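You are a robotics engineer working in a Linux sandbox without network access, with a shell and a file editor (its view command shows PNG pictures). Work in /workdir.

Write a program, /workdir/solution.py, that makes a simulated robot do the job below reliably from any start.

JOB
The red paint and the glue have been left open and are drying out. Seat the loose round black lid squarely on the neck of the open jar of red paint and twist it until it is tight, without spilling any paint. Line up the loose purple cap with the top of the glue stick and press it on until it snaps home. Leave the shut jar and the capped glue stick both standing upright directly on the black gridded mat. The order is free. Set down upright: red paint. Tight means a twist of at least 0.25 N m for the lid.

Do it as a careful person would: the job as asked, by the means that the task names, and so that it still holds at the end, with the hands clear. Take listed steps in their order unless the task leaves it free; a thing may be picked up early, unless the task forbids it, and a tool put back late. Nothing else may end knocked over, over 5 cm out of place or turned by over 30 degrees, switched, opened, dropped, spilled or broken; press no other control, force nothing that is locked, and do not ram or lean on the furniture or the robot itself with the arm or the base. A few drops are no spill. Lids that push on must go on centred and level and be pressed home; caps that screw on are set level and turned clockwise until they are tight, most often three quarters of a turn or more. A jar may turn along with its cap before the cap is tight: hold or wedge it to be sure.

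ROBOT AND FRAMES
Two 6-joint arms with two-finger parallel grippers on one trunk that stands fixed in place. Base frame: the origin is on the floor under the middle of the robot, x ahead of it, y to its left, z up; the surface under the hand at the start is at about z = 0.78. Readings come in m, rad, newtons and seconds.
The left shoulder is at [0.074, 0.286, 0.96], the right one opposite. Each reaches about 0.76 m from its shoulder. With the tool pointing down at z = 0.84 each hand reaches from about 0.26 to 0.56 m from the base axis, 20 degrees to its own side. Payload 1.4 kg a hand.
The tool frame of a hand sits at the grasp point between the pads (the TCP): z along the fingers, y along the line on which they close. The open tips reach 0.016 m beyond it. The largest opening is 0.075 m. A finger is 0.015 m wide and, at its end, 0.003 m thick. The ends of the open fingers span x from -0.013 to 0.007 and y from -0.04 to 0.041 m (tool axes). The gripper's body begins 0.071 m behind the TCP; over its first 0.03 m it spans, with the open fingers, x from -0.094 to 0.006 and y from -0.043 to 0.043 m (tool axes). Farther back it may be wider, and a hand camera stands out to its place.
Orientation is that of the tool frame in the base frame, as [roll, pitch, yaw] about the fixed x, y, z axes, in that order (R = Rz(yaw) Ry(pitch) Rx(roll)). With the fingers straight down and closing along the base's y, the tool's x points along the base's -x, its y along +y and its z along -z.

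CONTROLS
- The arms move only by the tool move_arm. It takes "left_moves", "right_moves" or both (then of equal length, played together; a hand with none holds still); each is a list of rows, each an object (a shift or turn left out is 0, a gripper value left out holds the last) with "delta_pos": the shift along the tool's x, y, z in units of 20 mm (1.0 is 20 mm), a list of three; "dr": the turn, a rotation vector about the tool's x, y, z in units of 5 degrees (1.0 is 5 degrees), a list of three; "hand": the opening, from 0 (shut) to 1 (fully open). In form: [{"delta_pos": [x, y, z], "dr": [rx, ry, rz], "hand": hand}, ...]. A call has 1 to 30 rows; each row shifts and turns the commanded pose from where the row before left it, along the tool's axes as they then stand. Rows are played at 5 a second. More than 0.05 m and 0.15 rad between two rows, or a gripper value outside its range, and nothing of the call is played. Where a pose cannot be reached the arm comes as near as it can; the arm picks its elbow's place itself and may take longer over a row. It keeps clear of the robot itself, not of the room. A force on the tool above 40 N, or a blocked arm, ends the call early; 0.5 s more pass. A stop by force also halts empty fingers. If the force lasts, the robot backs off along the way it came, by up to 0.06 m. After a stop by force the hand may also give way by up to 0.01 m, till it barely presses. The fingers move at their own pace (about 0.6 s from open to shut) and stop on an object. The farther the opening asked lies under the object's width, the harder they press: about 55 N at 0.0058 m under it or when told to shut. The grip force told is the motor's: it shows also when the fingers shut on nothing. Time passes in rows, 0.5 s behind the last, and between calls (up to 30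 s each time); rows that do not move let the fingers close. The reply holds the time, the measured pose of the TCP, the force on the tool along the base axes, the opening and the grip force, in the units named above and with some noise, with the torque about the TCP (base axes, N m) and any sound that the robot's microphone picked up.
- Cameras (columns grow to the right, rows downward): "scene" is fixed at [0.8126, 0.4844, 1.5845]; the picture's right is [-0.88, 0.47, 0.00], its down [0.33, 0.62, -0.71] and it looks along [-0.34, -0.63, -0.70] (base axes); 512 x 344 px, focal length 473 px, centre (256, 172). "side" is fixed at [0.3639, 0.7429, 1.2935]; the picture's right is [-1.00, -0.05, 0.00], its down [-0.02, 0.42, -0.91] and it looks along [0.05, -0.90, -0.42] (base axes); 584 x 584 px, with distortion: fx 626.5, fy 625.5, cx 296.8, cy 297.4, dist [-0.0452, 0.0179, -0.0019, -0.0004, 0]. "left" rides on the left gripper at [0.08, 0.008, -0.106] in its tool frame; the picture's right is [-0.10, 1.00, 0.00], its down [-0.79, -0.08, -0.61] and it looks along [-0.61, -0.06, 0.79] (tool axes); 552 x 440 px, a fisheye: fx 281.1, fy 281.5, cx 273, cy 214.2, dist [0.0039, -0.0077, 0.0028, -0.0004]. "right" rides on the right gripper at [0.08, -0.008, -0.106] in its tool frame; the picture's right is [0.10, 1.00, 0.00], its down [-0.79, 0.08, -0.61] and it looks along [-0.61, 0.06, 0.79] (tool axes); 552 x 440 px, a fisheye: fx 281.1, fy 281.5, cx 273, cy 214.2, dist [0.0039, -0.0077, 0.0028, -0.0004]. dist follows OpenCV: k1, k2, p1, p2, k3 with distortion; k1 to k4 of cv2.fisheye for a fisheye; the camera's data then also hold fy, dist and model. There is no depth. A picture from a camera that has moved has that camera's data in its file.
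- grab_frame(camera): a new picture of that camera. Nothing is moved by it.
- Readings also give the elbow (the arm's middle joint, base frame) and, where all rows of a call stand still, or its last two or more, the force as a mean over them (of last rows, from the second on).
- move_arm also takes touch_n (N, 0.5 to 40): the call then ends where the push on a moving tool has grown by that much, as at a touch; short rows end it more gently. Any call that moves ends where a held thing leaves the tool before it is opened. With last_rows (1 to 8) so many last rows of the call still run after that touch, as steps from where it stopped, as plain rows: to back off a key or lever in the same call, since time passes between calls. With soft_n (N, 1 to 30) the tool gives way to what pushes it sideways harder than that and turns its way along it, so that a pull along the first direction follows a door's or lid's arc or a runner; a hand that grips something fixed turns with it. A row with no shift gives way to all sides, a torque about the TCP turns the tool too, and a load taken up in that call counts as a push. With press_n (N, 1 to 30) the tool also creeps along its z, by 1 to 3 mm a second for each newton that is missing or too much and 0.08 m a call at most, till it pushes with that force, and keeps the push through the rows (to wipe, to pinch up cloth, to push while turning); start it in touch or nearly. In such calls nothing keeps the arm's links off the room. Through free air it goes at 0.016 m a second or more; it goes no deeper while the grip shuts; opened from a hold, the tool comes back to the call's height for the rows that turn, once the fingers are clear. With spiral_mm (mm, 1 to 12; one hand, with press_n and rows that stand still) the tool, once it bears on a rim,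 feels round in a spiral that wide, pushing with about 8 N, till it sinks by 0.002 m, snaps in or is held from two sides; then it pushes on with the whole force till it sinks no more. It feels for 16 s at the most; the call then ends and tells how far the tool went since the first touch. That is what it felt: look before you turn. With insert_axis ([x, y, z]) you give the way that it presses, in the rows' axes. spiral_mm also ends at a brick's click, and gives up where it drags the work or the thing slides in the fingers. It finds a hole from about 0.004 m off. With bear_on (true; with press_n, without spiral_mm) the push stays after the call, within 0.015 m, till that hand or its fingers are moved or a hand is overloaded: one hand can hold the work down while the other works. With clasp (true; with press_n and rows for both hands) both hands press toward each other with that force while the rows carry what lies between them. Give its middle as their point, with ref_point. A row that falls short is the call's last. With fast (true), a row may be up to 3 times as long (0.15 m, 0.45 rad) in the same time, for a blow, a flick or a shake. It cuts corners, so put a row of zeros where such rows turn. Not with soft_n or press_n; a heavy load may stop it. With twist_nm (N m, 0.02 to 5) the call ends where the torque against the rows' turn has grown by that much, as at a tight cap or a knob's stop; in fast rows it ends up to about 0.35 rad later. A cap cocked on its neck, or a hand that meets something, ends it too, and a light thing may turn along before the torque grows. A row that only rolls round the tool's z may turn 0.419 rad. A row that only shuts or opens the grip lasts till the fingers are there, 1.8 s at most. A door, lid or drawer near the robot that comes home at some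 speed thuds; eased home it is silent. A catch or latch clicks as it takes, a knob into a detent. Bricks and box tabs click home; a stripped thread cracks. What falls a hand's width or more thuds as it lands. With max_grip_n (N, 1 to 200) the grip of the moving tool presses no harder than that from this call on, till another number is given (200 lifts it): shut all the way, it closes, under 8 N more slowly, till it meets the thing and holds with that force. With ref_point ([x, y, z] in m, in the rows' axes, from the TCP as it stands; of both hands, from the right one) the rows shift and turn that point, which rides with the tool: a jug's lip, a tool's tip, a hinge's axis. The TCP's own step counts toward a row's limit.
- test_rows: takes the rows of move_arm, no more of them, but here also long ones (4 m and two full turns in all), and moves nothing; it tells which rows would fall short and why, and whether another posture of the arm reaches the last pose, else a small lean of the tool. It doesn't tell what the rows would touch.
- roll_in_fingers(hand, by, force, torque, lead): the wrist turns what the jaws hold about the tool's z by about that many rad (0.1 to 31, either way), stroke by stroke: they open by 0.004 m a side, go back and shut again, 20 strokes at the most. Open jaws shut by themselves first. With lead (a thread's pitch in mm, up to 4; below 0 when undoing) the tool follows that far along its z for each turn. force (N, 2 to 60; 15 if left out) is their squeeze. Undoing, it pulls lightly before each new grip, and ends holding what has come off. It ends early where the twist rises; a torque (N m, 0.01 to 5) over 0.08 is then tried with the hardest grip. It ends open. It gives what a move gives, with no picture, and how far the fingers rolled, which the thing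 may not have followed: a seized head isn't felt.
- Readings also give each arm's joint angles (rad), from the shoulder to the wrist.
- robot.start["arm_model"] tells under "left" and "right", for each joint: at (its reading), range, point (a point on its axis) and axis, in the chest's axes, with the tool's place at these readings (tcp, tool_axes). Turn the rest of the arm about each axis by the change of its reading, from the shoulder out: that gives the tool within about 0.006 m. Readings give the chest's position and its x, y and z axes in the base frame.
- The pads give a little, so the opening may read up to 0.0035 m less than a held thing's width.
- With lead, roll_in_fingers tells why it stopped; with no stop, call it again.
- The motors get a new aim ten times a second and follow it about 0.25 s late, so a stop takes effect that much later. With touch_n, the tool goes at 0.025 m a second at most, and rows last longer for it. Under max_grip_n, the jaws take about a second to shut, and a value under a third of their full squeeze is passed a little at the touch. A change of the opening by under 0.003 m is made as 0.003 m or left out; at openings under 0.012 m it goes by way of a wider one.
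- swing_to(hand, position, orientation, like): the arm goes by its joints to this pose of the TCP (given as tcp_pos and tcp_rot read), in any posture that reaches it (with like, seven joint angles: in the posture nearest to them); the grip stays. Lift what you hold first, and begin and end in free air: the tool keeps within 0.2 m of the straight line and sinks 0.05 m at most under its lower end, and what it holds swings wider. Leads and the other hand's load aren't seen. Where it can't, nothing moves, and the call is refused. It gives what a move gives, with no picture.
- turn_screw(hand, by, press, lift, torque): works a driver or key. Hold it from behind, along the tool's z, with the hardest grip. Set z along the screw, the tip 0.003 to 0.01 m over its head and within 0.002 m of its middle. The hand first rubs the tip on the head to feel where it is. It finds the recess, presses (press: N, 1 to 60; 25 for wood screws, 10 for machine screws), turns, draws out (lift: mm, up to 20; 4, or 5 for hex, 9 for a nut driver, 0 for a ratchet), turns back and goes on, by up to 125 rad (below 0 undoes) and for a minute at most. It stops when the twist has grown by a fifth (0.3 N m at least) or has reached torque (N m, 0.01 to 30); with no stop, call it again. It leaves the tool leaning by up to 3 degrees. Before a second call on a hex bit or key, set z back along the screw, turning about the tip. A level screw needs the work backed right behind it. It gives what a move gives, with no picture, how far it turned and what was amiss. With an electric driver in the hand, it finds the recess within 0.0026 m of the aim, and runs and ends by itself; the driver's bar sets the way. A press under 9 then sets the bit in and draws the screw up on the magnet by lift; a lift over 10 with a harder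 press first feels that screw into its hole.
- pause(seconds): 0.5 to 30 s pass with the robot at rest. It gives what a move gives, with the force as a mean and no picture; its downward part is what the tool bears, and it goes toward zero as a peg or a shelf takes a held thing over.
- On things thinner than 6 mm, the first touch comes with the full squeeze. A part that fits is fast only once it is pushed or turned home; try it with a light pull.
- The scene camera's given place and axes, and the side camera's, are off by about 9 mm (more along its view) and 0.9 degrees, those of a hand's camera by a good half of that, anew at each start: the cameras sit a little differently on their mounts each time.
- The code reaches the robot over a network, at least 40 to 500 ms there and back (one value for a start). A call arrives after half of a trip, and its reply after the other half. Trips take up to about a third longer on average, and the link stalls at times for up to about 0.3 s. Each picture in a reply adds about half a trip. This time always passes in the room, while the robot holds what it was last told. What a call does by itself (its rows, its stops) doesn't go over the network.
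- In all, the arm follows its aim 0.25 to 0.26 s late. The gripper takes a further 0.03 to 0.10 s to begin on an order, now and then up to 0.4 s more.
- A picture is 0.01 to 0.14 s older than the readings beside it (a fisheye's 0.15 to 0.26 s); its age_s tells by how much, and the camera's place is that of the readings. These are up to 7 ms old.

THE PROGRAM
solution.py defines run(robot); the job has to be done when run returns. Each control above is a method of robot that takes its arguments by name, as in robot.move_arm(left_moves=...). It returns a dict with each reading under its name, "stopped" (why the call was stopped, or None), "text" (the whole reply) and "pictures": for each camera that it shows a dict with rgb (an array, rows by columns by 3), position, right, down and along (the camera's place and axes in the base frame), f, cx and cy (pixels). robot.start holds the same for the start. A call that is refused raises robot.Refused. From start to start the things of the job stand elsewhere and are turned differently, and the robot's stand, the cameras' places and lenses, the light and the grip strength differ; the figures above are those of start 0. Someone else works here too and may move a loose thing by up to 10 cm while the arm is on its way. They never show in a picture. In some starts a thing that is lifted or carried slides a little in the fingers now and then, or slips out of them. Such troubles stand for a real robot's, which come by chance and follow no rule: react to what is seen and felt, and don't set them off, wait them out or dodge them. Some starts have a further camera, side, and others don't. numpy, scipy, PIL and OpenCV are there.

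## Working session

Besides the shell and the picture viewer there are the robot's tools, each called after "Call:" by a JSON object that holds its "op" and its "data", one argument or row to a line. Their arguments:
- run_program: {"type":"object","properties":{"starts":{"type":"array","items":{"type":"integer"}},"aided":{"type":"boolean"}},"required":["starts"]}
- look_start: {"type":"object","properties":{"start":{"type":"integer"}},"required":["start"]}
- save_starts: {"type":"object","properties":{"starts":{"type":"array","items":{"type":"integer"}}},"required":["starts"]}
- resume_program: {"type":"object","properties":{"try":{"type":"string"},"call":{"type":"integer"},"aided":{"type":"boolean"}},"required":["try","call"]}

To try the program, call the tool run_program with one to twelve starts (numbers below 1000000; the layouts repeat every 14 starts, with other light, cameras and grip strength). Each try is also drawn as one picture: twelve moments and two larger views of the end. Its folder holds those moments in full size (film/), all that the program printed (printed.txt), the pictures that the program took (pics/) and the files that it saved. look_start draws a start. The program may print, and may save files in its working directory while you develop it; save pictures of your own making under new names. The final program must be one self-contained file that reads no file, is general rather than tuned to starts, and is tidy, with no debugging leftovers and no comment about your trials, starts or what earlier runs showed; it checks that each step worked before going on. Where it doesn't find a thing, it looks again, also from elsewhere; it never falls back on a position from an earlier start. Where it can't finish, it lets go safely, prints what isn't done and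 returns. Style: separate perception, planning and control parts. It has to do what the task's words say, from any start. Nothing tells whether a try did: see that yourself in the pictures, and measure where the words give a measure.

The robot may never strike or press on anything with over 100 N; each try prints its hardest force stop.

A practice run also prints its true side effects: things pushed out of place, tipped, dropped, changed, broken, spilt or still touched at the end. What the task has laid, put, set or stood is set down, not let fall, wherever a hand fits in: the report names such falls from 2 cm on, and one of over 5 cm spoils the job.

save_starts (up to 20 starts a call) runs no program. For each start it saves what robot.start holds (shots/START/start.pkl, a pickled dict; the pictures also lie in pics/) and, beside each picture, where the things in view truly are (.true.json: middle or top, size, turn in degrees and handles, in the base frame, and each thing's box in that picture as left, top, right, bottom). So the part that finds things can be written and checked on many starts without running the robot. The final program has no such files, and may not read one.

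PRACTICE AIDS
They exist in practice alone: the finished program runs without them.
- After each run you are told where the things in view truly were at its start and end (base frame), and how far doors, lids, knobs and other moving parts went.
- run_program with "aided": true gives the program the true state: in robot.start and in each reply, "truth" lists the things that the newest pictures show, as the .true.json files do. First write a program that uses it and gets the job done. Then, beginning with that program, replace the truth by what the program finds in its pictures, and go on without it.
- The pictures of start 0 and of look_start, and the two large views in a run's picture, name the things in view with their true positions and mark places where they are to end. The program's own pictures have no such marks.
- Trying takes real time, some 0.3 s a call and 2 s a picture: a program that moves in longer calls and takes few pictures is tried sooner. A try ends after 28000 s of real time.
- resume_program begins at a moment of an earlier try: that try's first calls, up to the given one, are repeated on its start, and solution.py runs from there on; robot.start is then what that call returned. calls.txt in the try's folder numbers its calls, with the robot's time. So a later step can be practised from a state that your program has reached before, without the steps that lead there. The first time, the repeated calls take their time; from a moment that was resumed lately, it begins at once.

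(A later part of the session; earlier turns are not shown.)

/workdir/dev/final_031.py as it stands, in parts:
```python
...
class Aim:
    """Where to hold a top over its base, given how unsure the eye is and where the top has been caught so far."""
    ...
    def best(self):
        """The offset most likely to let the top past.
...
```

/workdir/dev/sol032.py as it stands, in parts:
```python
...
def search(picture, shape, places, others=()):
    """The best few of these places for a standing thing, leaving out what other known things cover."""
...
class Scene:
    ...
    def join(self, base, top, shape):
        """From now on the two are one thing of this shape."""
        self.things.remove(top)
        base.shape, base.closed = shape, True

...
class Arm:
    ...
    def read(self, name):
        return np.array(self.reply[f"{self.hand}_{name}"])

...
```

```bash
cd /workdir && sed -n 1,150p runs/032_start58/dev.txt | cut -c1-190
```

```text
  mount left True [-3.9 1.8 -5.7 -0.2 -0.1 0.3]
  mount right True [-6.2 -1.8 5.8 0.2 -0.0 -0.2]
> 4 calibrate
  look 8 l lock 7.3/4.0 | jar? | stick? | lid? -16/27/81/100 | cap?
  look 10 l lock 1.6/0.3 | jar? | stick? | lid? -24/40/63/100 | cap?
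  look 12 l lock 1.2/0.2 | jar +134/82/76/100 e[1.4 1.1 -0.1] | stick? -13/23/65/96 | lid +50/98/98/87 e[0.7 0.0 0.4] | cap? -9/30/53/100
  look 14 l lock 0.8/0.1 | jar +108/70/83/100 e[1.4 1.1 -0.1] | stick? | lid +63/100/98/100 e[0.7 0.0 0.4] | cap?
  look 18 r lock 8.6/2.3 | stick? | cap?
  look 20 r lock 1.9/0.6 | stick? | cap?
  look 22 r lock 0.6/0.1 | jar +93/72/86/100 e[1.4 1.1 -0.1] | stick +104/91/87/100 e[-0.4 0.2 -0.1] | lid +48/100/95/100 e[0.7 0.0 0.4] | cap +56/92/90/100 e[-0.3 -0.1 -0.1]
  look 24 r lock 0.1/0.1 | jar +83/64/84/100 e[1.4 1.1 -0.1] | stick +85/92/84/100 e[-0.4 0.2 -0.1] | lid +38/100/95/95 e[0.7 0.0 0.4] | cap +48/100/86/100 e[-0.3 -0.1 -0.1]
> 24 cap_glue
> 24 find glue stick cap
  = 24 transfer (right 0.663 1.558 [ 0.43 -0.17  0.84] 0.353) 0.2s
> 24 reach right cap 0.017 1.558 0.663 0.045
  look 26 r lock 0.5/0.2 | jar +27/46/85/58 e[1.4 1.1 -0.1] | stick +106/82/92/84 e[-0.4 0.7 -0.1] | lid +19/90/64/58 e[0.7 0.0 0.4] | cap +61/91/95/100 e[-0.3 -0.9 -0.0]
  look 28 r nolock | jar +29/69/85/41 e[1.4 1.1 -0.1] | stick +109/69/70/79 e[-0.3 -1.7 0.1] | lid +18/78/73/50 e[0.7 0.0 0.4] | cap +80/89/92/100 e[-0.4 -2.0 0.5]
  settle 1 [-0.3 0.7 -2.7] -> [0.3 0.7 0.1 0.1 0.0 0.1]
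> 29 take right cap
> 31 lift right
  look 33 r lock 1.0/0.2 | stick +72/83/76/45 e[-0.3 -0.9 0.2] | lid -0/0/64/22 | cap* 41>55/55 e[0.2 -2.1 0.3]
> 33 bring right [ 0.43 -0.17  0.88] 0.353
  look 36 r lock 1.2/0.1 | jar +102/81/87/96 e[1.4 1.1 -0.1] | stick +150/89/93/100 e[0.0 -0.1 -0.0] | lid +48/100/94/100 e[0.7 0.0 0.4] | cap* 30>37/39 e[-1.5 -0.6 0.3] t0/1
  look 38 r lock 0.6/0.2 | jar +84/72/89/91 e[1.4 1.1 -0.1] | stick +149/89/89/94 e[0.0 0.2 -0.0] | lid +48/100/92/100 e[0.7 0.0 0.4] | cap* 34>18/28 e[-1.7 0.1 0.2]
  settle 2 [0.8 1.2 0.2] -> [0.2 0.1 0.0 -0.0 0.0 -0.0]
  lower 41 cap tilt 38 edge 78.7 aim [0.0 0.0 0.0] got [1.5 -0.3 -5.9]
  bear 42 8 z 70.7 [-0.6 -0.1  6.7] gap 21.9
  bear 43 13 z 69.1 [ 0.4  0.6 13.3] gap 21.9
  bear 44 0 z 72.2 [-2.4 -0.5  1.5] gap 21.9
  = 44 push_cap False 0.0s
  look 46 r lock 0.5/0.1 | jar +76/71/90/84 e[1.4 1.1 -0.1] | stick +134/87/91/85 e[0.3 0.4 -0.1] | lid +49/100/93/100 e[0.7 0.0 0.4] | cap* 30>28/35 e[-1.4 -0.4 0.6]
  settle 7 [-0.3 0.7 0.5] -> [-0.5 0.2 0.2 0.2 -0.2 -0.1]
  lower 54 cap tilt 38 edge 71.5 aim [0.0 0.0 0.0] got [2.7 -0.4 1.5]
  bear 55 8 z 70.7 [0.7 0.  7. ] gap 21.9
  bear 56 13 z 69.0 [-1.   0.3 12.6] gap 21.9
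  bear 57 0 z 72.2 [ 0.  -0.4  0.9] gap 21.9
  = 57 push_cap False 0.0s
  look 59 r lock 0.6/0.1 | jar +79/72/89/84 e[1.4 1.1 -0.1] | stick +123/88/91/81 e[-0.5 0.5 -0.2] | lid +46/100/92/100 e[0.7 0.0 0.4] | cap* 24>16/25 e[-1.3 -0.4 0.5] t0/1
  settle 7 [0.6 0.8 2.6] -> [-0.5 -0.1 0.4 -0.1 0.0 -0.2]
  lower 67 cap tilt 38 edge 71.5 aim [-0.2 0.0 0.0] got [3.1 -0.3 1.6]
  bear 68 8 z 70.7 [-1.8 -0.7  7.3] gap 21.9
  bear 69 13 z 68.9 [-0.6  0.7 12.5] gap 21.9
  bear 70 0 z 71.7 [-2.7 -0.3  1.5] gap 21.9
  = 70 push_cap False 0.0s
  look 72 r lock 0.6/0.2 | jar +74/70/91/83 e[1.4 1.1 -0.1] | stick +123/87/90/83 e[-0.1 0.6 -0.1] | lid +49/100/91/100 e[0.7 0.0 0.4] | cap* 14>30/19 e[-1.6 0.0 0.2]
  settle 7 [-0.5 0.6 2.0] -> [0.2 0.5 2.1 -0.1 -0.2 -0.0]
  lower 80 cap tilt 38 edge 71.5 aim [0.0 0.0 0.0] got [1.4 -0.5 1.0]
  bear 81 8 z 70.5 [-2.5 -1.   7.3] gap 21.9
  bear 82 13 z 68.9 [-0.7  0.2 12.6] gap 21.9
  bear 83 0 z 72.1 [-1.5 -0.3  0.5] gap 21.9
  = 83 push_cap False 0.0s
  look 85 r lock 0.5/0.1 | jar +77/70/90/84 e[1.4 1.1 -0.1] | stick +122/87/91/83 e[0.2 0.8 -0.2] | lid +50/100/92/100 e[0.7 0.0 0.4] | cap* 22>24/17 e[-1.9 -0.3 0.4] t0/1
  settle 0 [0.1 0.0 1.7] -> [0.1 0.0 1.7 0.0 -0.4 -0.1]
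  lower 86 cap tilt 38 edge 71.5 aim [0.0 0.0 0.0] got [2.7 0.1 1.1]
  bear 87 8 z 70.3 [-0.2 -0.9  8.2] gap 21.9
  bear 88 13 z 68.6 [-0.4 -0.3 12.3] gap 21.9
  bear 89 0 z 72.1 [3.1 1.4 2.3] gap 21.9
  = 89 push_cap False 0.0s
  look 91 r lock 0.3/0.1 | jar +68/65/89/76 e[1.4 1.1 -0.1] | stick +125/88/90/83 e[-0.2 -0.1 -0.2] | lid +51/100/92/100 e[0.7 0.0 0.4] | cap* 16>19/23 e[-1.7 0.2 0.2]
  settle 7 [-0.5 0.7 1.9] -> [0.4 -0.8 1.8 -0.3 -0.3 -0.2]
  lower 99 cap tilt 38 edge 71.5 aim [0.0 0.0 0.0] got [1.9 0.9 1.2]
  bear 100 8 z 70.7 [-2.2 -0.9  7.1] gap 21.9
  bear 101 13 z 68.8 [-0.3  0.2 12.9] gap 21.9
  bear 102 18 z 67.3 [-0.2  0.9 18.1] gap 21.9
  bear 103 0 z 72.1 [-0.9  0.2  2.7] gap 21.9
  = 103 push_cap False 0.0s
  look 105 r lock 0.6/0.1 | jar +75/70/90/83 e[1.4 1.1 -0.1] | stick +120/86/91/82 e[-0.0 0.2 -0.1] | lid +50/100/92/100 e[0.7 0.0 0.4] | cap* 20>20/18 e[-2.0 -0.5 0.7] t0/1
  settle 7 [-0.2 0.6 2.4] -> [-0.2 -0.4 0.9 -0.3 -0.1 -0.3]
  lower 113 cap tilt 38 edge 71.5 aim [-0.2 0.0 0.0] got [2.9 0.4 1.4]
  bear 114 8 z 70.7 [-2.5 -1.2  7. ] gap 21.9
  bear 115 13 z 68.9 [ 0.1  0.  12.8] gap 21.9
  bear 116 18 z 67.0 [ 0.7  0.2 18.4] gap 21.9
  bear 117 0 z 72.0 [-0.9  0.   1.4] gap 21.9
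  = 117 push_cap False 0.0s
  look 119 r lock 0.3/0.2 | jar +69/66/89/76 e[1.4 1.1 -0.1] | stick +122/87/92/81 e[-0.4 0.2 -0.2] | lid +51/100/92/100 e[0.7 0.0 0.4] | cap* 19>22/21 e[-1.7 0.2 -0.2] t0/1
  settle 1 [0.4 -0.1 2.3] -> [0.3 -0.1 1.5 0.3 -0.3 0.1]
  lower 121 cap tilt 38 edge 71.5 aim [0.0 0.0 0.0] got [1.5 0.2 1.0]
  bear 122 8 z 70.2 [-0.1  0.4  7.6] gap 21.9
  bear 123 13 z 68.8 [-0.4  0.  13.5] gap 21.9
  bear 124 18 z 67.2 [-0.3 -0.2 19.1] gap 21.9
  bear 125 0 z 71.8 [-1.4  0.3  2.5] gap 21.9
  = 125 push_cap False 0.0s
  look 127 r lock 0.4/0.0 | jar +73/70/89/77 e[1.4 1.1 -0.1] | stick +128/91/91/83 e[0.1 0.4 -0.1] | lid +51/100/92/100 e[0.7 0.0 0.4] | cap* 19>21/19 e[-1.1 -0.7 -0.1] t0/1
  settle 3 [-0.8 -0.0 2.3] -> [0.2 0.2 0.9 -0.0 -0.1 0.0]
  lower 131 cap tilt 38 edge 71.5 aim [-0.2 -0.0 0.0] got [2.9 -0.0 1.3]
  bear 132 8 z 70.3 [-2.6 -0.2  8.8] gap 21.9
  bear 133 13 z 68.6 [-0.9 -0.3 13.5] gap 21.9
  bear 134 18 z 66.8 [-0.1 -0.7 18.3] gap 21.9
  bear 135 0 z 71.6 [-3.1 -0.4  1.4] gap 21.9
  = 135 push_cap False 0.0s
  look 137 r lock 0.1/0.2 | jar +75/71/90/76 e[1.4 1.1 -0.1] | stick +118/84/90/81 e[0.2 0.9 -0.2] | lid +51/100/92/100 e[0.7 0.0 0.4] | cap* 23>17/19 e[-1.1 0.3 0.5] t0/1
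  settle 7 [0.0 0.6 2.6] -> [0.5 -0.8 1.8 -0.3 -0.3 -0.3]
  lower 145 cap tilt 38 edge 71.5 aim [-0.2 0.0 0.0] got [2.1 1.1 1.3]
  bear 146 8 z 70.9 [-0.6 -0.3  8.3] gap 21.9
  bear 147 13 z 68.8 [ 0.2 -0.4 12.4] gap 21.9
  bear 148 18 z 66.5 [ 0.3  0.4 18.2] gap 21.9
  bear 149 0 z 71.7 [-1.9 -1.7  2.6] gap 21.9
  = 149 push_cap False 0.0s
  look 151 r lock 0.3/0.1 | jar +72/68/90/76 e[1.4 1.1 -0.1] | stick +117/84/91/82 e[-0.5 -0.2 -0.2] | lid +53/100/92/100 e[0.7 0.0 0.4] | cap* 19>20/22 e[-1.5 -0.5 0.3] t0/1
  settle 6 [-0.3 -0.8 2.8] -> [-0.1 0.2 1.8 0.3 0.0 0.0]
  lower 158 cap tilt 38 edge 71.5 aim [-0.2 -0.0 0.0] got [2.2 -0.2 1.2]
  bear 159 8 z 70.4 [-0.1  0.1  8.9] gap 21.9
  bear 160 13 z 68.6 [-0.8 -0.6 13.5] gap 21.9
  bear 161 18 z 66.7 [ 1.   0.8 18.4] gap 21.9
  bear 162 0 z 72.0 [-2.2 -0.6  2.1] gap 21.9
  = 162 push_cap False 0.0s
  look 164 r lock 0.6/0.0 | jar +74/69/90/83 e[1.4 1.1 -0.1] | stick +118/84/90/81 e[-0.0 -0.2 -0.1] | lid +53/100/93/100 e[0.7 0.0 0.4] | cap* 18>18/21 e[-1.5 -0.9 -0.2] t0/1
  settle 7 [1.3 -1.5 2.3] -> [-0.0 -0.5 1.9 0.4 0.0 -0.0]
  lower 172 cap tilt 38 edge 71.5 aim [-0.2 -0.0 0.0] got [2.7 0.4 1.1]
  bear 173 8 z 70.0 [-0.5  0.1  7.8] gap 21.9
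  bear 174 13 z 68.5 [-0.1  0.  13.1] gap 21.9
  bear 175 18 z 66.7 [-1.2 -0.7 17.8] gap 21.9
  bear 176 0 z 71.7 [-0.9 -0.7  1.8] gap 21.9
  = 176 push_cap False 0.0s
  look 178 r lock 0.2/0.1 | jar +72/68/90/76 e[1.4 1.1 -0.1] | stick +124/89/89/81 e[0.6 0.6 -0.2] t0/1 | lid +52/100/92/100 e[0.7 0.0 0.4] | cap* 22>20/20 e[-1.8 -0.0 0.6] t1/1
  settle 3 [1.2 -0.4 2.5] -> [0.2 0.1 0.0 0.3 -0.1 -0.0]
  lower 182 cap tilt 38 edge 71.5 aim [-0.2 0.0 0.0] got [1.5 0.1 1.0]
Setback: the cap does not go onto the glue stick.
> 182 clear_hands
> 184 put_back right
  look 186 r lock 0.4/0.0 | jar +81/77/87/84 e[1.4 1.1 -0.1] | stick +152/87/91/100 e[-0.4 0.4 -0.1] | lid +52/100/93/100 e[0.7 0.0 0.4] | cap* 36>37/37 e[-1.3 0.2 0.3] t0/1
> 186 move cap <22>
  = 186 transfer (right None None [ 0.36 -0.11  0.78] 1.089) 0.1s
> 186 bring right [ 0.36 -0.11  0.8 ] 1.089 False
> 188 set_down right [ 0.36 -0.11  0.78] 1.089 False
  look 189 r nolock | jar +39/64/91/43 e[1.4 1.1 -0.1] | stick +164/71/83/100 e[-1.2 0.2 -0.1] | lid +24/96/73/42 e[0.7 0.0 0.4] | cap* 50>58/56 e[-1.0 -0.3 -0.2] t0/1
> 191 release right
  look 194 r nolock | jar -51/64/83/27 | stick +129/65/85/100 e[-1.2 -0.1 0.5] | lid +34/94/65/93 e[0.7 0.0 0.4] | cap +73/91/95/100 e[-0.5 0.3 0.3]
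> 198 cap_glue
> 198 find glue stick cap
  = 198 transfer (right 0.140 0.567 [ 0.43 -0.16  0.84] 0.353) 0.1s
> 198 reach right cap 0.017 0.567 0.140 0.045
  look 200 r lock 1.1/0.3 | jar +115/78/90/99 e[1.4 1.1 -0.1] | stick +105/70/73/100 e[-0.0 -0.0 -0.1] | cap +66/89/94/100 e[-0.1 0.1 -0.2]
  look 202 r lock 3.7/0.2 | jar +90/72/91/84 e[-1.0 2.5 -0.7] | stick +116/61/76/99 e[-0.9 0.6 0.1] | cap +80/84/94/100 e[-1.0 0.7 0.1]
  settle 1 [-0.1 0.7 -3.0] -> [-0.4 -0.1 -1.4 -0.2 0.2 0.1]
> 203 take right cap
> 205 lift right
  look 207 r lock 0.6/0.1 | jar +137/76/92/100 e[-1.0 2.5 -0.7] | stick +133/75/79/100 e[-0.6 0.1 0.2] | lid -11/73/89/57 | cap* 52>52/52 e[-0.9 0.3 0.5] t1/1
> 207 bring right [ 0.43 -0.16  0.88] 0.353
  look 209 r lock 0.3/0.0 | jar +128/85/87/100 e[-1.0 2.5 -0.7] | stick +100/87/87/93 e[-0.3 0.5 -0.2] | lid +54/100/95/100 e[0.7 0.0 0.4] | cap* 45>48/51 e[-0.1 0.3 0.1]
  look 211 r lock 0.1/0.1 | jar +125/83/86/100 e[-1.0 2.5 -0.7] | stick +103/85/85/78 e[-0.2 0.3 -0.2] | lid +54/100/95/100 e[0.7 0.0 0.4] | cap* 44>42/43 e[0.3 -0.1 0.0]
  settle 4 [-0.4 -0.5 -1.7] -> [0.1 -0.1 -1.4 0.1 0.1 -0.1]
  lower 216 cap tilt 8 edge 78.7 aim [0.0 0.0 0.0] got [0.5 0.2 -6.1]
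  bear 217 8 z 69.8 [-1.1 -0.7  4. ] gap 22.2
  bear 218 13 z 61.8 [-2.4 -1.2  8.4] gap 22.2
   !! 219 move_arm None ['heard: snap']
  bear 219 18 z 59.8 [-0.1 -1.3 17.1] gap 22.2
  bear 220 20 z 59.4 [ 0.4 -0.9 19.4] gap 22.2
  bear 221 0 z 62.4 [2.1 0.8 2. ] gap 22.2
  = 221 push_cap True 0.0s
```

```bash
cd /workdir && cat > dev/drift.py <<'E'
import glob,re,sys,numpy as np
rows=[]
for f in sorted(glob.glob('/workdir/runs/0[23]*_start*/dev.txt')):
    run=f.split('/')[-2]
    if int(run[:3])<int(sys.argv[1]): continue
    L=open(f).read().split('\n');az=0;ec=es=None;k=0
    for i,l in enumerate(L):
        m=re.match(r'> \d+ bring \w+ \[.*\] (-?[\d.]+)',l)
        if m: az=float(m[1]);k=0
        if l.startswith('  look'):
            for part in l.split('|')[1:]:
                m=re.search(r' e\[(\S+) (\S+) (\S+)\]',part)
                if m and part.strip().startswith('cap*'): ec=np.array(m.groups(),float)
                if m and part.strip().startswith('stick'): es=np.array(m.groups(),float)
        m=re.match(r'  lower \d+ cap tilt (-?\d+) edge (\S+) aim \[(\S+) (\S+) \S+\] got \[(\S+) (\S+) (\S+)\]',l)
        if m and ec is not None and es is not None:
            v=np.array(m.groups(),float);A=np.array([[np.cos(az),np.sin(az)],[-np.sin(az),np.cos(az)]]);e=A@(ec-es)[:2]
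            nxt=next((x for x in L[i+1:i+16] if 'push_cap' in x or 'lower' in x),'')
            rows.append((run,k,v[0],v[1],v[2:4],v[4:7],e,'T' if 'True' in nxt else 'F' if 'False' in nxt else '-'));k+=1
first=[r for r in rows if r[1]==0]
print(len(first),'matings')
for lo,hi in ((-99,0),(0,10),(10,17),(17,23),(23,29),(29,35),(35,99)):
    s=[r for r in first if lo<r[2]<=hi]
    if s: print('tilt',lo,hi,'n',len(s),'first ok %.2f'%np.mean([r[7]=='T' for r in s]),'drift',np.mean([r[5][:2]-r[4] for r in s],0).round(1),np.std([r[5][:2]-r[4] for r in s],0).round(1),'e',np.mean([r[6] for r in s],0).round(1),np.std([r[6] for r in s],0).round(1))
seq={}
for r in rows:
    if r[1]==0: cur=[];seq[len(seq)]=cur
    cur.append(r)
for s in seq.values():
    if len(s)>2 and len(sys.argv)>2:
        print(s[0][0],'tilt',s[0][2],'e',np.mean([r[6] for r in s],0).round(1))
        print('   ',' ; '.join('%.1f %.1f>%.1f %.1f %s'%(*r[4],*r[5][:2],r[7]) for r in s))
print('tries histogram',np.bincount([len(s) for s in seq.values()]))
E
python3 dev/drift.py 21 v
```

```text
74 matings
tilt 0 10 n 41 first ok 0.37 drift [1.  0.2] [1.2 0.7] e [0.  0.1] [0.7 0.4]
tilt 10 17 n 13 first ok 0.31 drift [ 1.5 -0.6] [1.6 0.9] e [-0. -0.] [0.4 0.4]
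tilt 17 23 n 7 first ok 0.71 drift [1.  0.5] [2. 1.] e [-0.2  0.1] [0.1 0.4]
tilt 23 29 n 3 first ok 0.33 drift [1.2 0.4] [0.6 0.3] e [1.  0.2] [1.5 0.2]
tilt 29 35 n 5 first ok 0.80 drift [-0.4  0. ] [0.2 0.2] e [-0.2  0.1] [0.9 0.1]
tilt 35 99 n 5 first ok 0.00 drift [4.5 0.9] [4.4 1.5] e [-0.7  0.1] [0.8 0.2]
022_start23 tilt 32.0 e [1.4 0. ]
    0.0 0.0>-0.5 -0.1 F ; 0.6 -0.0>0.4 0.0 F ; 1.2 0.0>0.7 -0.5 F ; -1.2 0.0>-1.1 -0.0 F ; 1.4 0.2>0.2 0.2 T
022_start24 tilt 26.0 e [1.6 0.4]
    0.0 0.0>1.5 -0.0 F ; -0.2 -0.0>-2.4 -0.4 F ; -0.2 0.0>-0.1 -0.2 F ; 0.2 0.2>0.8 0.0 F ; -0.8 0.0>-0.8 0.0 F ; -0.0 0.2>0.8 0.0 F ; -0.4 0.4>0.2 0.1 F ; -1.2 0.0>0.3 0.1 F ; -1.4 -0.0>-2.0 0.1 F ; -1.0 -0.2>0.3 -0.7 F ; -1.0 0.2>-2.0 -0.6 T
023_start25 tilt 8.0 e [ 0.5 -0.2]
    0.0 0.0>2.4 0.4 - ; -0.2 -0.0>2.4 -0.0 - ; -0.2 -0.0>1.8 0.1 - ; -0.4 -0.0>2.0 0.0 - ; -0.4 -0.0>0.9 -0.2 - ; -0.8 -0.0>-0.0 0.1 - ; -1.2 -0.0>-0.1 0.0 - ; -1.6 -0.0>-0.4 0.1 - ; -2.0 -0.0>-0.6 -0.0 - ; -2.2 -0.0>-1.2 -0.4 - ; -2.6 0.2>-1.5 0.7 - ; -3.0 -0.2>-2.1 -0.0 - ; -3.6 -0.2>-3.0 -0.1 -
023_start25 tilt 8.0 e [0.3 0.1]
    0.0 0.0>2.1 0.2 - ; -0.2 0.0>1.2 -0.0 - ; -0.4 0.0>0.8 0.6 - ; -0.8 0.0>0.6 0.4 - ; -1.0 -0.2>0.2 -0.4 - ; -1.4 0.0>0.7 0.7 - ; -1.4 0.0>-0.9 0.4 - ; -1.8 -0.4>-1.3 -0.0 - ; -2.4 -0.4>-0.4 -0.2 - ; -2.8 -0.2>-1.6 -0.2 - ; -3.2 0.0>-0.5 0.6 - ; -3.2 0.0>-0.6 0.1 - ; -3.4 0.0>-1.9 -0.2 -
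023_start25 tilt 8.0 e [ 0.3 -0.1]
    0.0 0.0>1.4 1.3 - ; -0.2 0.0>0.8 1.2 - ; -0.4 -0.2>2.2 0.3 - ; -0.4 -0.2>1.0 2.2 - ; -0.4 -0.2>0.7 -0.3 - ; -0.8 0.0>1.1 1.0 - ; -1.0 -0.2>-0.4 0.1 - ; -1.4 -0.2>-1.1 1.0 - ; -1.2 -0.6>-0.6 -1.0 - ; -2.0 -0.2>-1.5 0.0 - ; -2.8 -0.2>-1.9 -0.1 - ; 1.6 -1.2>3.0 -1.4 - ; 0.8 -1.4>2.4 -1.6 -
023_start25 tilt 8.0 e [0.6 0.3]
    0.0 0.0>3.3 1.1 - ; 0.0 0.0>1.5 1.2 - ; -0.2 0.0>3.7 1.9 - ; -0.2 0.0>1.8 1.1 - ; -0.2 0.0>2.4 0.1 - ; -0.4 0.0>1.3 0.3 - ; -0.6 0.0>2.3 0.6 - ; -0.6 -0.0>0.3 -0.3 - ; -1.0 0.0>0.7 0.8 - ; -1.2 0.0>1.4 -0.6 - ; -1.2 0.0>0.4 1.1 - ; -1.4 -0.2>-0.3 0.0 - ; -1.8 0.0>0.2 0.9 -
023_start25 tilt 8.0 e [ 0.8 -0.1]
    0.0 0.0>1.9 0.7 - ; -0.2 -0.0>2.2 0.1 - ; -0.2 0.0>1.4 0.8 - ; -0.4 -0.0>0.7 1.8 - ; -0.4 -0.2>3.4 0.9 - ; -0.4 -0.2>1.6 0.4 - ; -0.6 -0.2>2.3 0.1 - ; -0.6 -0.2>0.3 1.0 - ; -0.8 -0.2>1.8 0.6 - ; -0.8 -0.2>1.7 2.1 - ; -0.8 -0.2>2.6 1.5 - ; -0.8 -0.2>1.7 2.0 - ; -1.0 -0.2>1.6 0.2 -
023_start25 tilt 8.0 e [ 0.6 -0.1]
    0.0 0.0>2.3 2.2 - ; 0.0 0.0>0.9 1.5 - ; -0.2 -0.0>0.1 0.4 - ; -0.4 -0.2>0.2 0.5 - ; -0.8 -0.4>0.1 1.6 - ; -1.0 -0.4>0.1 0.8 - ; -1.2 -0.4>-1.2 2.0 - ; -1.2 -0.6>-1.1 0.9 - ; 1.0 -0.8>2.1 0.2 - ; -1.0 -0.8>-0.5 1.5 - ; -0.8 -1.0>-2.3 0.3 - ; 0.0 -1.0>0.1 -0.4 - ; -1.2 -1.2>-0.9 0.2 -
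023_start25 tilt 8.0 e [0.9 0.2]
    0.0 0.0>0.2 0.8 - ; -0.2 -0.2>-0.8 0.7 - ; 0.4 -0.4>1.9 0.0 - ; -0.2 -0.4>0.4 0.8 - ; -0.4 -0.6>-0.2 -0.1 - ; -1.6 -0.4>-0.7 1.0 - ; -1.6 -0.6>-2.9 1.7 - ; -1.4 -0.8>-1.1 1.1 - ; 0.6 -1.0>0.3 0.5 - ; -1.6 -1.0>-1.0 -0.4 - ; 1.2 -1.2>1.1 0.5 - ; -2.6 -0.8>-1.5 0.2 - ; 1.2 -1.4>3.2 -0.5 -
023_start25 tilt 9.0 e [0.8 0.2]
    0.0 0.0>1.6 1.8 - ; 0.0 0.0>-0.0 1.3 - ; -0.0 -0.2>1.2 2.5 - ; -0.2 -0.2>1.7 0.7 - ; -0.4 -0.2>-0.6 2.5 - ; -0.2 -0.2>3.0 2.4 - ; -0.4 -0.2>-0.4 2.2 - ; -0.2 -0.4>2.8 2.2 - ; -0.2 -0.4>0.8 1.2 - ; -0.4 -0.4>0.2 3.3 - ; -0.4 -0.4>0.3 2.5 - ; -0.4 -0.4>-0.3 1.2 - ; -0.4 -0.6>0.2 3.7 -
023_start26 tilt 13.0 e [0.8 0.2]
    0.0 0.0>2.6 -0.0 - ; -0.2 0.0>2.9 -0.4 - ; -0.2 0.0>2.9 -0.4 - ; -0.2 0.0>2.1 -0.6 - ; -0.4 0.0>2.4 -0.4 - ; -0.4 0.0>2.7 0.3 - ; -0.4 -0.0>0.7 0.1 - ; -0.8 -0.0>-0.0 0.0 - ; -1.2 0.0>1.9 -0.1 - ; -1.2 0.0>2.2 -0.4 - ; -1.2 -0.0>2.3 -0.5 - ; -1.4 0.0>0.9 1.5 - ; -1.4 0.0>2.3 1.3 -
023_start26 tilt 20.0 e [0.4 0. ]
    0.0 0.0>4.9 2.8 - ; 0.0 0.0>4.1 1.7 - ; 0.0 0.0>5.7 2.1 - ; 0.0 0.0>5.9 1.5 - ; 0.0 0.0>4.8 1.0 - ; 0.0 0.0>3.5 0.6 - ; 0.0 0.0>4.4 1.8 - ; 0.0 0.0>5.4 0.8 - ; 0.0 0.0>4.3 2.8 - ; 0.0 0.0>4.7 2.7 - ; 0.0 0.0>4.9 2.3 - ; 0.0 0.0>5.2 3.7 - ; 0.0 0.0>7.3 2.9 -
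023_start26 tilt 14.0 e [0.7 0.2]
    0.0 0.0>2.5 0.1 - ; -0.2 -0.0>-0.1 0.1 - ; -0.2 -0.2>0.2 -0.4 - ; -1.4 -0.0>0.6 -0.2 - ; -1.6 -0.0>0.3 -0.8 - ; -1.8 -0.0>1.0 0.0 - ; -1.8 -0.0>-0.6 -0.3 - ; -2.2 0.2>-0.7 0.1 - ; -2.6 -0.0>-0.1 -0.5 - ; -2.6 0.2>-0.9 -0.4 - ; -2.8 0.2>-1.2 0.2 - ; -3.2 -0.0>-2.0 -0.5 - ; -3.4 0.4>-0.9 0.0 -
023_start26 tilt 14.0 e [0.7 0.2]
    0.0 0.0>4.1 -0.4 - ; 0.0 0.0>1.0 -0.2 - ; -0.4 0.0>0.6 -0.1 - ; -0.8 0.0>0.7 -0.3 - ; -1.2 0.0>0.3 0.2 - ; -1.4 -0.0>-2.0 -0.3 - ; -1.2 0.2>0.3 0.3 - ; -1.4 0.4>-0.7 0.4 - ; -2.4 0.6>-2.2 0.7 - ; 2.4 0.6>3.3 0.3 - ; -1.2 -1.4>-1.0 -1.4 - ; -3.6 -0.2>-1.7 -0.6 - ; 2.0 1.4>0.6 0.9 -
023_start26 tilt 15.0 e [0.3 0. ]
    0.0 0.0>1.7 -0.2 - ; -0.2 -0.0>1.0 -0.7 - ; -0.6 -0.0>-0.5 -0.3 - ; -0.4 0.4>2.0 0.0 - ; -0.8 0.4>-0.4 0.3 - ; -1.8 -0.0>-0.3 -0.6 - ; -2.2 0.2>-1.7 -0.3 - ; 0.4 1.2>1.3 1.1 - ; -2.4 0.6>-1.0 0.1 - ; -3.0 0.4>-1.3 0.1 - ; -3.4 0.2>-1.8 -0.4 - ; 3.6 0.0>3.2 -0.4 - ; -3.6 0.4>3.9 -0.2 -
023_start26 tilt 14.0 e [0.1 0.4]
    0.0 0.0>1.3 -0.3 - ; -0.4 -0.0>1.0 -0.0 - ; -0.8 0.0>-0.3 0.2 - ; -1.2 0.0>-0.4 0.2 - ; -1.8 -0.2>-0.4 -0.5 - ; -2.2 -0.0>-0.3 -0.1 - ; -2.4 -0.0>-1.1 0.1 - ; 2.6 0.2>3.2 0.1 - ; -2.8 -0.0>-1.1 -0.2 - ; -3.0 -0.0>-1.4 -0.3 - ; -3.4 0.2>-2.8 0.4 - ; 1.8 1.2>2.5 1.1 - ; 2.2 -1.4>4.2 -2.1 -
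023_start26 tilt 14.0 e [0.8 0.1]
    0.0 0.0>1.6 -0.2 - ; -0.4 -0.0>0.1 -0.6 - ; -0.6 0.2>2.0 0.4 - ; -0.8 0.2>0.7 -0.1 - ; -1.2 0.2>-1.6 0.6 - ; -0.8 -0.0>0.1 -0.4 - ; -1.6 -0.4>-0.3 -0.5 - ; -2.4 -0.4>-1.6 -0.8 - ; -0.2 1.4>1.3 2.2 - ; -3.0 0.2>-2.5 -0.2 - ; -0.6 1.2>-0.7 1.8 - ; 3.4 -0.4>4.6 -0.5 - ; 2.6 -1.2>2.1 -1.2 -
023_start26 tilt 15.0 e [0.5 0. ]
    0.0 0.0>1.0 -0.2 - ; -0.4 -0.0>-0.2 0.2 - ; -1.0 -0.0>0.0 0.9 - ; -1.4 -0.2>-0.6 -0.3 - ; -2.0 0.0>-0.7 0.2 - ; 2.2 0.0>2.7 -0.2 - ; -2.4 -0.0>-1.5 1.3 - ; -2.4 -0.4>-0.7 -1.1 - ; -2.8 -0.2>-1.9 -0.5 - ; 1.8 0.6>1.7 1.0 - ; 1.4 -1.2>2.5 -1.8 - ; -3.4 -0.0>-2.9 0.4 - ; 1.0 -1.0>1.5 -0.8 -
023_start27 tilt 8.0 e [0.1 0.1]
    0.0 0.0>0.6 -0.0 - ; -0.6 0.0>-0.7 0.2 - ; -0.0 -0.2>0.0 -0.5 - ; 1.6 0.2>1.8 0.0 - ; -1.6 0.0>-1.0 0.1 - ; -2.2 -0.2>-2.0 -0.3 - ; 0.8 1.0>1.9 1.0 - ; 0.0 1.2>1.0 1.0 - ; 1.2 -1.4>0.9 -1.6 - ; -2.4 1.0>-1.7 1.1 - ; 3.2 -0.6>5.5 -0.2 - ; -3.4 -0.2>-1.4 -0.1 - ; 3.0 -0.8>4.5 -0.1 -
023_start27 tilt 8.0 e [0.4 0.4]
    0.0 0.0>2.7 1.1 - ; 0.0 0.0>2.1 0.9 - ; -0.2 0.0>1.8 0.1 - ; -0.4 -0.0>-0.6 0.6 - ; -0.2 -0.2>1.4 0.5 - ; -0.4 -0.4>1.3 -0.2 - ; -0.8 -0.4>0.9 1.0 - ; -0.8 -0.4>-0.1 0.7 - ; -1.2 -0.6>-0.6 -0.4 - ; -2.0 -0.2>-0.2 0.6 - ; -2.2 -0.2>-2.2 0.4 - ; -1.6 -1.2>-0.3 0.2 - ; -2.0 -1.2>-0.7 -0.6 -
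023_start27 tilt 8.0 e [0.2 0.1]
    0.0 0.0>2.1 0.8 - ; -0.2 -0.0>1.9 -0.1 - ; -0.2 -0.0>0.6 -1.4 - ; -0.4 0.2>2.4 -0.0 - ; -0.4 0.2>3.2 1.2 - ; -0.4 0.2>-1.8 -0.3 - ; -0.2 0.2>1.4 -0.1 - ; -0.4 0.2>0.8 -0.1 - ; -0.6 0.2>2.5 -0.6 - ; -0.6 0.2>-1.1 -0.0 - ; -0.4 0.6>2.0 0.5 - ; -0.6 0.6>1.0 0.3 - ; -0.8 0.8>0.6 0.4 -
023_start27 tilt 8.0 e [ 2.1 -0.2]
    0.0 0.0>1.8 -0.5 - ; -0.2 0.0>1.1 -1.1 - ; -0.4 0.0>2.2 0.4 - ; -0.4 0.0>2.4 0.0 - ; -0.6 -0.0>4.6 0.4 - ; -0.6 -0.0>1.4 -0.1 - ; -0.6 0.0>0.3 -1.4 - ; -0.8 0.2>1.9 -1.0 - ; -0.8 0.2>2.3 0.4 - ; -0.8 0.2>0.2 -0.5 - ; -1.0 0.2>2.1 0.3 - ; -1.2 0.2>0.8 -1.2 - ; -1.2 0.2>1.4 -0.7 -
023_start27 tilt 8.0 e [-0.3 -0.4]
    0.0 0.0>3.1 0.0 - ; 0.0 0.0>1.2 0.3 - ; -0.4 0.0>2.7 -0.4 - ; -0.4 -0.0>1.5 -0.5 - ; -0.6 -0.0>1.9 0.1 - ; -0.6 0.0>1.6 -0.2 - ; -0.8 -0.0>0.9 -0.8 - ; -1.0 0.0>3.6 -0.3 - ; -1.0 -0.0>-0.5 0.6 - ; -1.2 -0.2>0.7 -1.2 - ; -1.4 -0.2>2.1 -0.9 - ; -1.4 -0.2>0.2 -0.6 - ; -1.6 -0.0>2.4 -1.3 -
023_start27 tilt 8.0 e [0.3 0.4]
    0.0 0.0>3.0 -0.2 - ; 0.0 0.0>2.8 -0.5 - ; -0.2 0.0>1.3 0.7 - ; -0.4 -0.0>4.4 -0.1 - ; -0.4 0.0>2.1 -0.0 - ; -0.4 -0.0>3.2 -0.0 - ; -0.4 0.0>3.0 -0.0 - ; -0.4 0.0>2.8 0.9 - ; -0.4 0.0>2.1 -1.1 - ; -0.6 0.0>2.0 -0.2 - ; -0.6 0.0>2.9 -0.7 - ; -0.6 0.0>2.6 -0.1 - ; -0.6 0.0>3.0 -0.2 -
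023_start27 tilt 8.0 e [ 1.5 -0.1]
    0.0 0.0>1.4 -0.4 - ; -0.2 0.0>4.2 0.2 - ; -0.2 -0.0>3.7 -1.9 - ; -0.2 0.0>2.7 -0.2 - ; -0.4 -0.0>3.1 -0.3 - ; -0.4 -0.0>3.8 -1.9 - ; -0.4 0.0>2.9 -0.5 - ; -0.4 0.0>4.4 0.1 - ; -0.4 -0.0>3.4 -1.1 - ; -0.4 0.0>3.9 0.2 - ; -0.4 0.0>3.6 0.4 - ; -0.4 -0.0>3.2 -0.4 - ; -0.4 0.0>4.8 -0.4 -
023_start27 tilt 8.0 e [ 0.5 -0. ]
    0.0 0.0>4.0 -0.9 - ; 0.0 0.0>4.8 -0.3 - ; 0.0 0.0>6.4 -1.1 - ; 0.0 0.0>5.0 -0.6 - ; 0.0 0.0>4.8 -0.7 - ; 0.0 0.0>3.1 -1.9 - ; 0.0 0.0>5.3 -0.8 - ; 0.0 0.0>7.2 -0.8 - ; 0.0 0.0>3.9 0.4 - ; 0.0 0.0>4.5 -1.4 - ; 0.0 0.0>3.2 -1.3 - ; 0.0 0.0>5.6 -0.7 - ; 0.0 0.0>5.8 -2.0 -
023_start30 tilt 63.0 e [-1.4 -0. ]
    0.0 0.0>9.2 1.0 - ; 0.0 0.0>9.1 0.6 - ; 0.0 0.0>9.3 0.8 - ; 0.0 0.0>9.0 0.6 - ; 0.0 0.0>8.3 0.6 - ; 0.0 0.0>8.1 0.7 - ; 0.0 0.0>9.1 0.7 - ; 0.0 0.0>8.4 0.6 - ; 0.0 0.0>8.9 0.3 - ; 0.0 0.0>8.1 0.3 - ; 0.0 0.0>8.5 0.2 - ; 0.0 0.0>10.2 0.2 - ; 0.0 0.0>8.9 0.6 -
023_start30 tilt 8.0 e [-0.5  0.7]
    0.0 0.0>-0.7 0.0 - ; 0.4 -0.0>-0.7 -0.3 - ; 0.8 -0.0>-0.7 -0.5 - ; 1.0 -0.0>-0.2 0.1 - ; 1.4 -0.0>-1.5 -0.5 - ; 1.4 -0.0>-0.5 -0.5 - ; 1.6 0.0>-0.6 -0.5 - ; 1.6 0.2>0.1 0.3 - ; 2.0 0.0>0.8 -0.5 - ; 2.2 0.2>1.2 -0.5 - ; 2.4 0.6>2.0 0.6 - ; -3.0 0.6>-2.5 0.5 - ; 3.0 -0.4>1.7 -0.9 -
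023_start30 tilt 8.0 e [-0.5  0.7]
    0.0 0.0>-0.5 0.0 - ; 0.6 -0.0>0.1 -0.1 - ; 1.2 -0.0>1.2 0.4 - ; -1.4 0.0>-2.1 0.1 - ; 1.0 -0.6>-0.6 -0.9 - ; 1.8 -0.4>1.8 -0.6 - ; -0.6 1.0>0.2 1.3 - ; -1.4 0.8>-1.2 0.6 - ; 2.8 0.4>2.0 -0.1 - ; -2.6 -1.0>2.4 -1.3 - ; -2.6 -1.0>-3.1 -1.7 - ; -3.2 0.8>-3.2 0.7 - ; 3.0 1.2>2.4 1.2 -
023_start30 tilt 9.0 e [-0.5  0.7]
    0.0 0.0>0.8 -0.8 - ; -0.2 0.2>0.1 -0.2 - ; -0.8 0.2>-0.2 0.1 - ; -1.4 0.0>-1.4 0.2 - ; 1.6 0.4>1.1 -0.2 - ; -2.0 -0.4>-1.9 -1.1 - ; 2.0 0.6>2.2 0.3 - ; -0.4 1.2>0.1 0.9 - ; -2.6 0.6>-2.2 0.4 - ; 3.0 -0.6>2.6 -1.5 - ; 1.6 1.6>1.4 1.7 - ; -0.6 -1.6>-0.2 -2.3 - ; -3.6 -0.0>-3.0 -0.1 -
023_start30 tilt 9.0 e [-0.3  0.6]
    0.0 0.0>1.3 1.4 - ; -0.2 -0.0>0.5 0.3 - ; -0.6 -0.2>-0.3 0.5 - ; -0.8 -0.4>-0.3 -0.0 - ; -1.6 -0.2>-2.2 0.4 - ; 1.2 -0.6>1.8 -0.1 - ; -0.8 -0.8>-0.8 -1.4 - ; 1.0 -1.0>1.4 -0.1 - ; -1.6 -0.4>-0.8 0.1 - ; -2.6 -0.6>-2.3 -0.2 - ; 1.2 -1.6>0.8 -0.9 - ; 3.4 -0.2>4.6 0.7 - ; 3.0 -1.0>3.8 -0.4 -
023_start30 tilt 8.0 e [-0.3  0.6]
    0.0 0.0>0.6 0.9 - ; -0.2 -0.2>-0.5 0.6 - ; -0.0 -0.4>1.0 0.6 - ; -0.4 -0.4>1.6 0.4 - ; -0.8 -0.4>-2.4 0.3 - ; -0.4 -0.6>-1.9 0.7 - ; -0.2 -0.6>-1.5 0.8 - ; -0.0 -0.8>-0.1 0.6 - ; 0.0 -1.0>0.2 0.0 - ; -0.4 -1.2>2.0 0.5 - ; -0.6 -1.2>2.5 0.7 - ; -0.6 -1.2>1.6 0.2 - ; -0.8 -1.2>-0.8 -0.1 -
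024_start30 tilt 38.0 e [-0.3  0.1]
    0.0 0.0>10.4 3.7 - ; 0.0 0.0>10.5 3.0 - ; 0.0 0.0>9.7 3.6 - ; 0.0 0.0>9.6 3.5 - ; 0.0 0.0>9.4 3.4 - ; 0.0 0.0>9.8 3.7 - ; 0.0 0.0>9.5 3.6 - ; 0.0 0.0>10.6 4.1 - ; 0.0 0.0>10.6 4.3 - ; 0.0 0.0>10.8 3.8 - ; 0.0 0.0>10.0 3.2 - ; 0.0 0.0>9.7 3.2 - ; 0.0 0.0>9.2 3.1 -
027_start33 tilt 8.0 e [-1.1  0.5]
    0.0 0.0>1.1 0.4 F ; -0.6 -0.0>0.3 0.4 F ; -0.6 0.0>0.4 0.1 F ; -0.6 -0.0>-0.2 -0.2 T
027_start42 tilt 8.0 e [0.1 0.1]
    0.0 0.0>0.1 -0.3 F ; 0.8 -0.0>0.8 0.2 F ; 1.2 -0.2>1.1 -0.4 F ; 0.0 0.4>0.8 0.5 T
028_start44 tilt 14.0 e [0.2 0.1]
    0.0 0.0>4.6 -2.4 - ; -0.4 0.0>2.1 -2.0 - ; 1.2 -0.0>5.3 -1.4 - ; -1.6 0.0>0.6 -0.7 - ; 1.8 -0.0>6.1 -0.8 - ; -2.2 -0.0>0.9 -2.1 - ; 0.2 -1.0>2.4 -2.1 - ; 0.2 1.2>2.9 0.6 - ; 3.2 -0.0>7.8 -1.0 - ; -3.4 0.0>0.1 0.5 - ; -1.4 -1.6>1.3 -3.1 - ; -1.4 1.6>2.6 0.9 - ; 2.0 -1.4>4.9 -2.2 -
028_start44 tilt 14.0 e [-0.9 -0.2]
    0.0 0.0>1.1 -2.9 - ; -0.4 0.0>1.2 -2.3 - ; 1.2 0.0>3.4 -3.9 - ; -1.6 0.0>1.7 -4.6 - ; 1.8 -0.0>4.0 -4.3 - ; -2.2 -0.0>-1.7 -4.2 - ; 0.2 -1.0>2.8 -4.8 - ; 0.2 1.2>2.2 -0.8 - ; 3.2 -0.0>5.9 -1.9 - ; -3.4 -0.0>-2.0 -2.1 - ; -1.4 -1.6>-0.9 -3.9 - ; -1.4 1.6>0.0 -2.0 - ; 2.0 -1.4>3.8 -5.5 -
032_start58 tilt 38.0 e [-1.6  0. ]
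    0.0 0.0>1.5 -0.3 F ; 0.0 0.0>2.7 -0.4 F ; -0.2 0.0>3.1 -0.3 F ; 0.0 0.0>1.4 -0.5 F ; 0.0 0.0>2.7 0.1 F ; 0.0 0.0>1.9 0.9 F ; -0.2 0.0>2.9 0.4 F ; 0.0 0.0>1.5 0.2 F ; -0.2 -0.0>2.9 -0.0 F ; -0.2 0.0>2.1 1.1 F ; -0.2 -0.0>2.2 -0.2 F ; -0.2 -0.0>2.7 0.4 F ; -0.2 0.0>1.5 0.1 -
tries histogram [ 0 29  7  0  2  1  0  0  0  0  0  1  0 34]
```

```bash
cd /workdir && cat > dev/mc_aim.py <<'E'
import sys;sys.path.insert(0,'/workdir/dev')
import numpy as np,importlib.util
sp=importlib.util.spec_from_file_location('S','/workdir/dev/final_031.py');S=importlib.util.module_from_spec(sp);sp.loader.exec_module(S)
def mark(aim,a,b,play,mode):
    a,b=aim.axes@a,aim.axes@b
    def at(d,w=.85): aim.still_open*=1-w*np.exp(-(d/(1.3*play))**2)
    n=lambda p:np.linalg.norm(aim.offsets-p,axis=-1)
    if mode=='rest': at(n(b))
    if mode=='aim': at(n(a))
    if mode=='seg': at(np.min([n(p) for p in np.linspace(a,b,9)],0))
    if mode=='both': at(n(a),.6);at(n(b),.6)
    if mode=='both2': at(n(a),.5);at(n(b),.8)
for name,tilt,se,c in (('tilt 8',8,.5,.4),('tilt 8, drift',8,.5,1.5),('tilt 30',30,.9,.4),('tilt 38, drift',38,1.1,2.)):
  for mode in ('rest','aim','seg','both','both2'):
    rng=np.random.default_rng(1);N=[]
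    for _ in range(500):
        need=rng.standard_t(5,2)*[se,.25]*1e-3;mu=rng.normal([.1,0],[.3,.15])*1e-3;cc=rng.normal([c,0],[.5,.2])*1e-3
        aim=S.Aim(np.array([0,1.,0]),np.radians(tilt),.0005);off=np.zeros(3)
        for k in range(1,14):
            hit=off[:2]+mu+rng.normal(0,[.4,.3])*1e-3
            if np.linalg.norm(hit-need)<.0007: break
            mark(aim,off,np.r_[hit+cc+rng.normal(0,[.3,.15])*1e-3,0],.0005,mode);off=aim.best()
        N.append(k)
    N=np.array(N);print('%-15s %-5s mean %.2f  >4: %.3f  >8: %.3f  gave up: %.3f'%(name,mode,N.mean(),(N>4).mean(),(N>8).mean(),(N>12).mean()))
E
python3 dev/mc_aim.py
```

```text
tilt 8          rest  mean 2.75  >4: 0.148  >8: 0.074  gave up: 0.050
tilt 8          aim   mean 2.78  >4: 0.172  >8: 0.060  gave up: 0.026
tilt 8          seg   mean 2.53  >4: 0.120  >8: 0.058  gave up: 0.036
tilt 8          both  mean 2.76  >4: 0.172  >8: 0.056  gave up: 0.030
tilt 8          both2 mean 2.73  >4: 0.142  >8: 0.072  gave up: 0.044
tilt 8, drift   rest  mean 3.44  >4: 0.212  >8: 0.138  gave up: 0.114
tilt 8, drift   aim   mean 2.78  >4: 0.172  >8: 0.060  gave up: 0.026
tilt 8, drift   seg   mean 3.07  >4: 0.184  >8: 0.100  gave up: 0.080
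tilt 8, drift   both  mean 2.98  >4: 0.190  >8: 0.086  gave up: 0.068
tilt 8, drift   both2 mean 3.05  >4: 0.200  >8: 0.084  gave up: 0.058
tilt 30         rest  mean 4.51  >4: 0.344  >8: 0.210  gave up: 0.146
tilt 30         aim   mean 4.00  >4: 0.304  >8: 0.164  gave up: 0.102
tilt 30         seg   mean 3.80  >4: 0.274  >8: 0.124  gave up: 0.100
tilt 30         both  mean 3.65  >4: 0.276  >8: 0.108  gave up: 0.058
tilt 30         both2 mean 3.75  >4: 0.268  >8: 0.116  gave up: 0.068
tilt 38, drift  rest  mean 5.78  >4: 0.426  >8: 0.340  gave up: 0.304
tilt 38, drift  aim   mean 4.58  >4: 0.358  >8: 0.208  gave up: 0.126
tilt 38, drift  seg   mean 5.47  >4: 0.386  >8: 0.300  gave up: 0.250
tilt 38, drift  both  mean 5.06  >4: 0.368  >8: 0.254  gave up: 0.194
tilt 38, drift  both2 mean 5.09  >4: 0.390  >8: 0.238  gave up: 0.194
```

```bash
cd /workdir && python3 - <<'E'
s=open('dev/mc_aim.py').read()
s=s.replace("    if mode=='both2'","    if mode=='clip': at(n(a+np.clip(b-a,-.0003,.0003)))\n    if mode=='a+r': at(n(a),.8);at(n(b),.4)\n    if mode=='both2'").replace("('rest','aim','seg','both','both2')","('aim','clip','a+r')").replace('range(500)','range(1200)')
open('/tmp/mc2.py','w').write(s)
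E
python3 /tmp/mc2.py
```

```text
tilt 8          aim   mean 2.78  >4: 0.156  >8: 0.064  gave up: 0.033
tilt 8          clip  mean 2.59  >4: 0.151  >8: 0.050  gave up: 0.023
tilt 8          a+r   mean 2.69  >4: 0.148  >8: 0.058  gave up: 0.038
tilt 8, drift   aim   mean 2.78  >4: 0.156  >8: 0.064  gave up: 0.033
tilt 8, drift   clip  mean 2.82  >4: 0.162  >8: 0.068  gave up: 0.038
tilt 8, drift   a+r   mean 2.81  >4: 0.156  >8: 0.070  gave up: 0.035
tilt 30         aim   mean 3.99  >4: 0.299  >8: 0.158  gave up: 0.092
tilt 30         clip  mean 3.63  >4: 0.255  >8: 0.117  gave up: 0.072
tilt 30         a+r   mean 3.60  >4: 0.244  >8: 0.113  gave up: 0.070
tilt 38, drift  aim   mean 4.55  >4: 0.366  >8: 0.209  gave up: 0.121
tilt 38, drift  clip  mean 4.43  >4: 0.339  >8: 0.181  gave up: 0.107
tilt 38, drift  a+r   mean 4.64  >4: 0.347  >8: 0.199  gave up: 0.136
```

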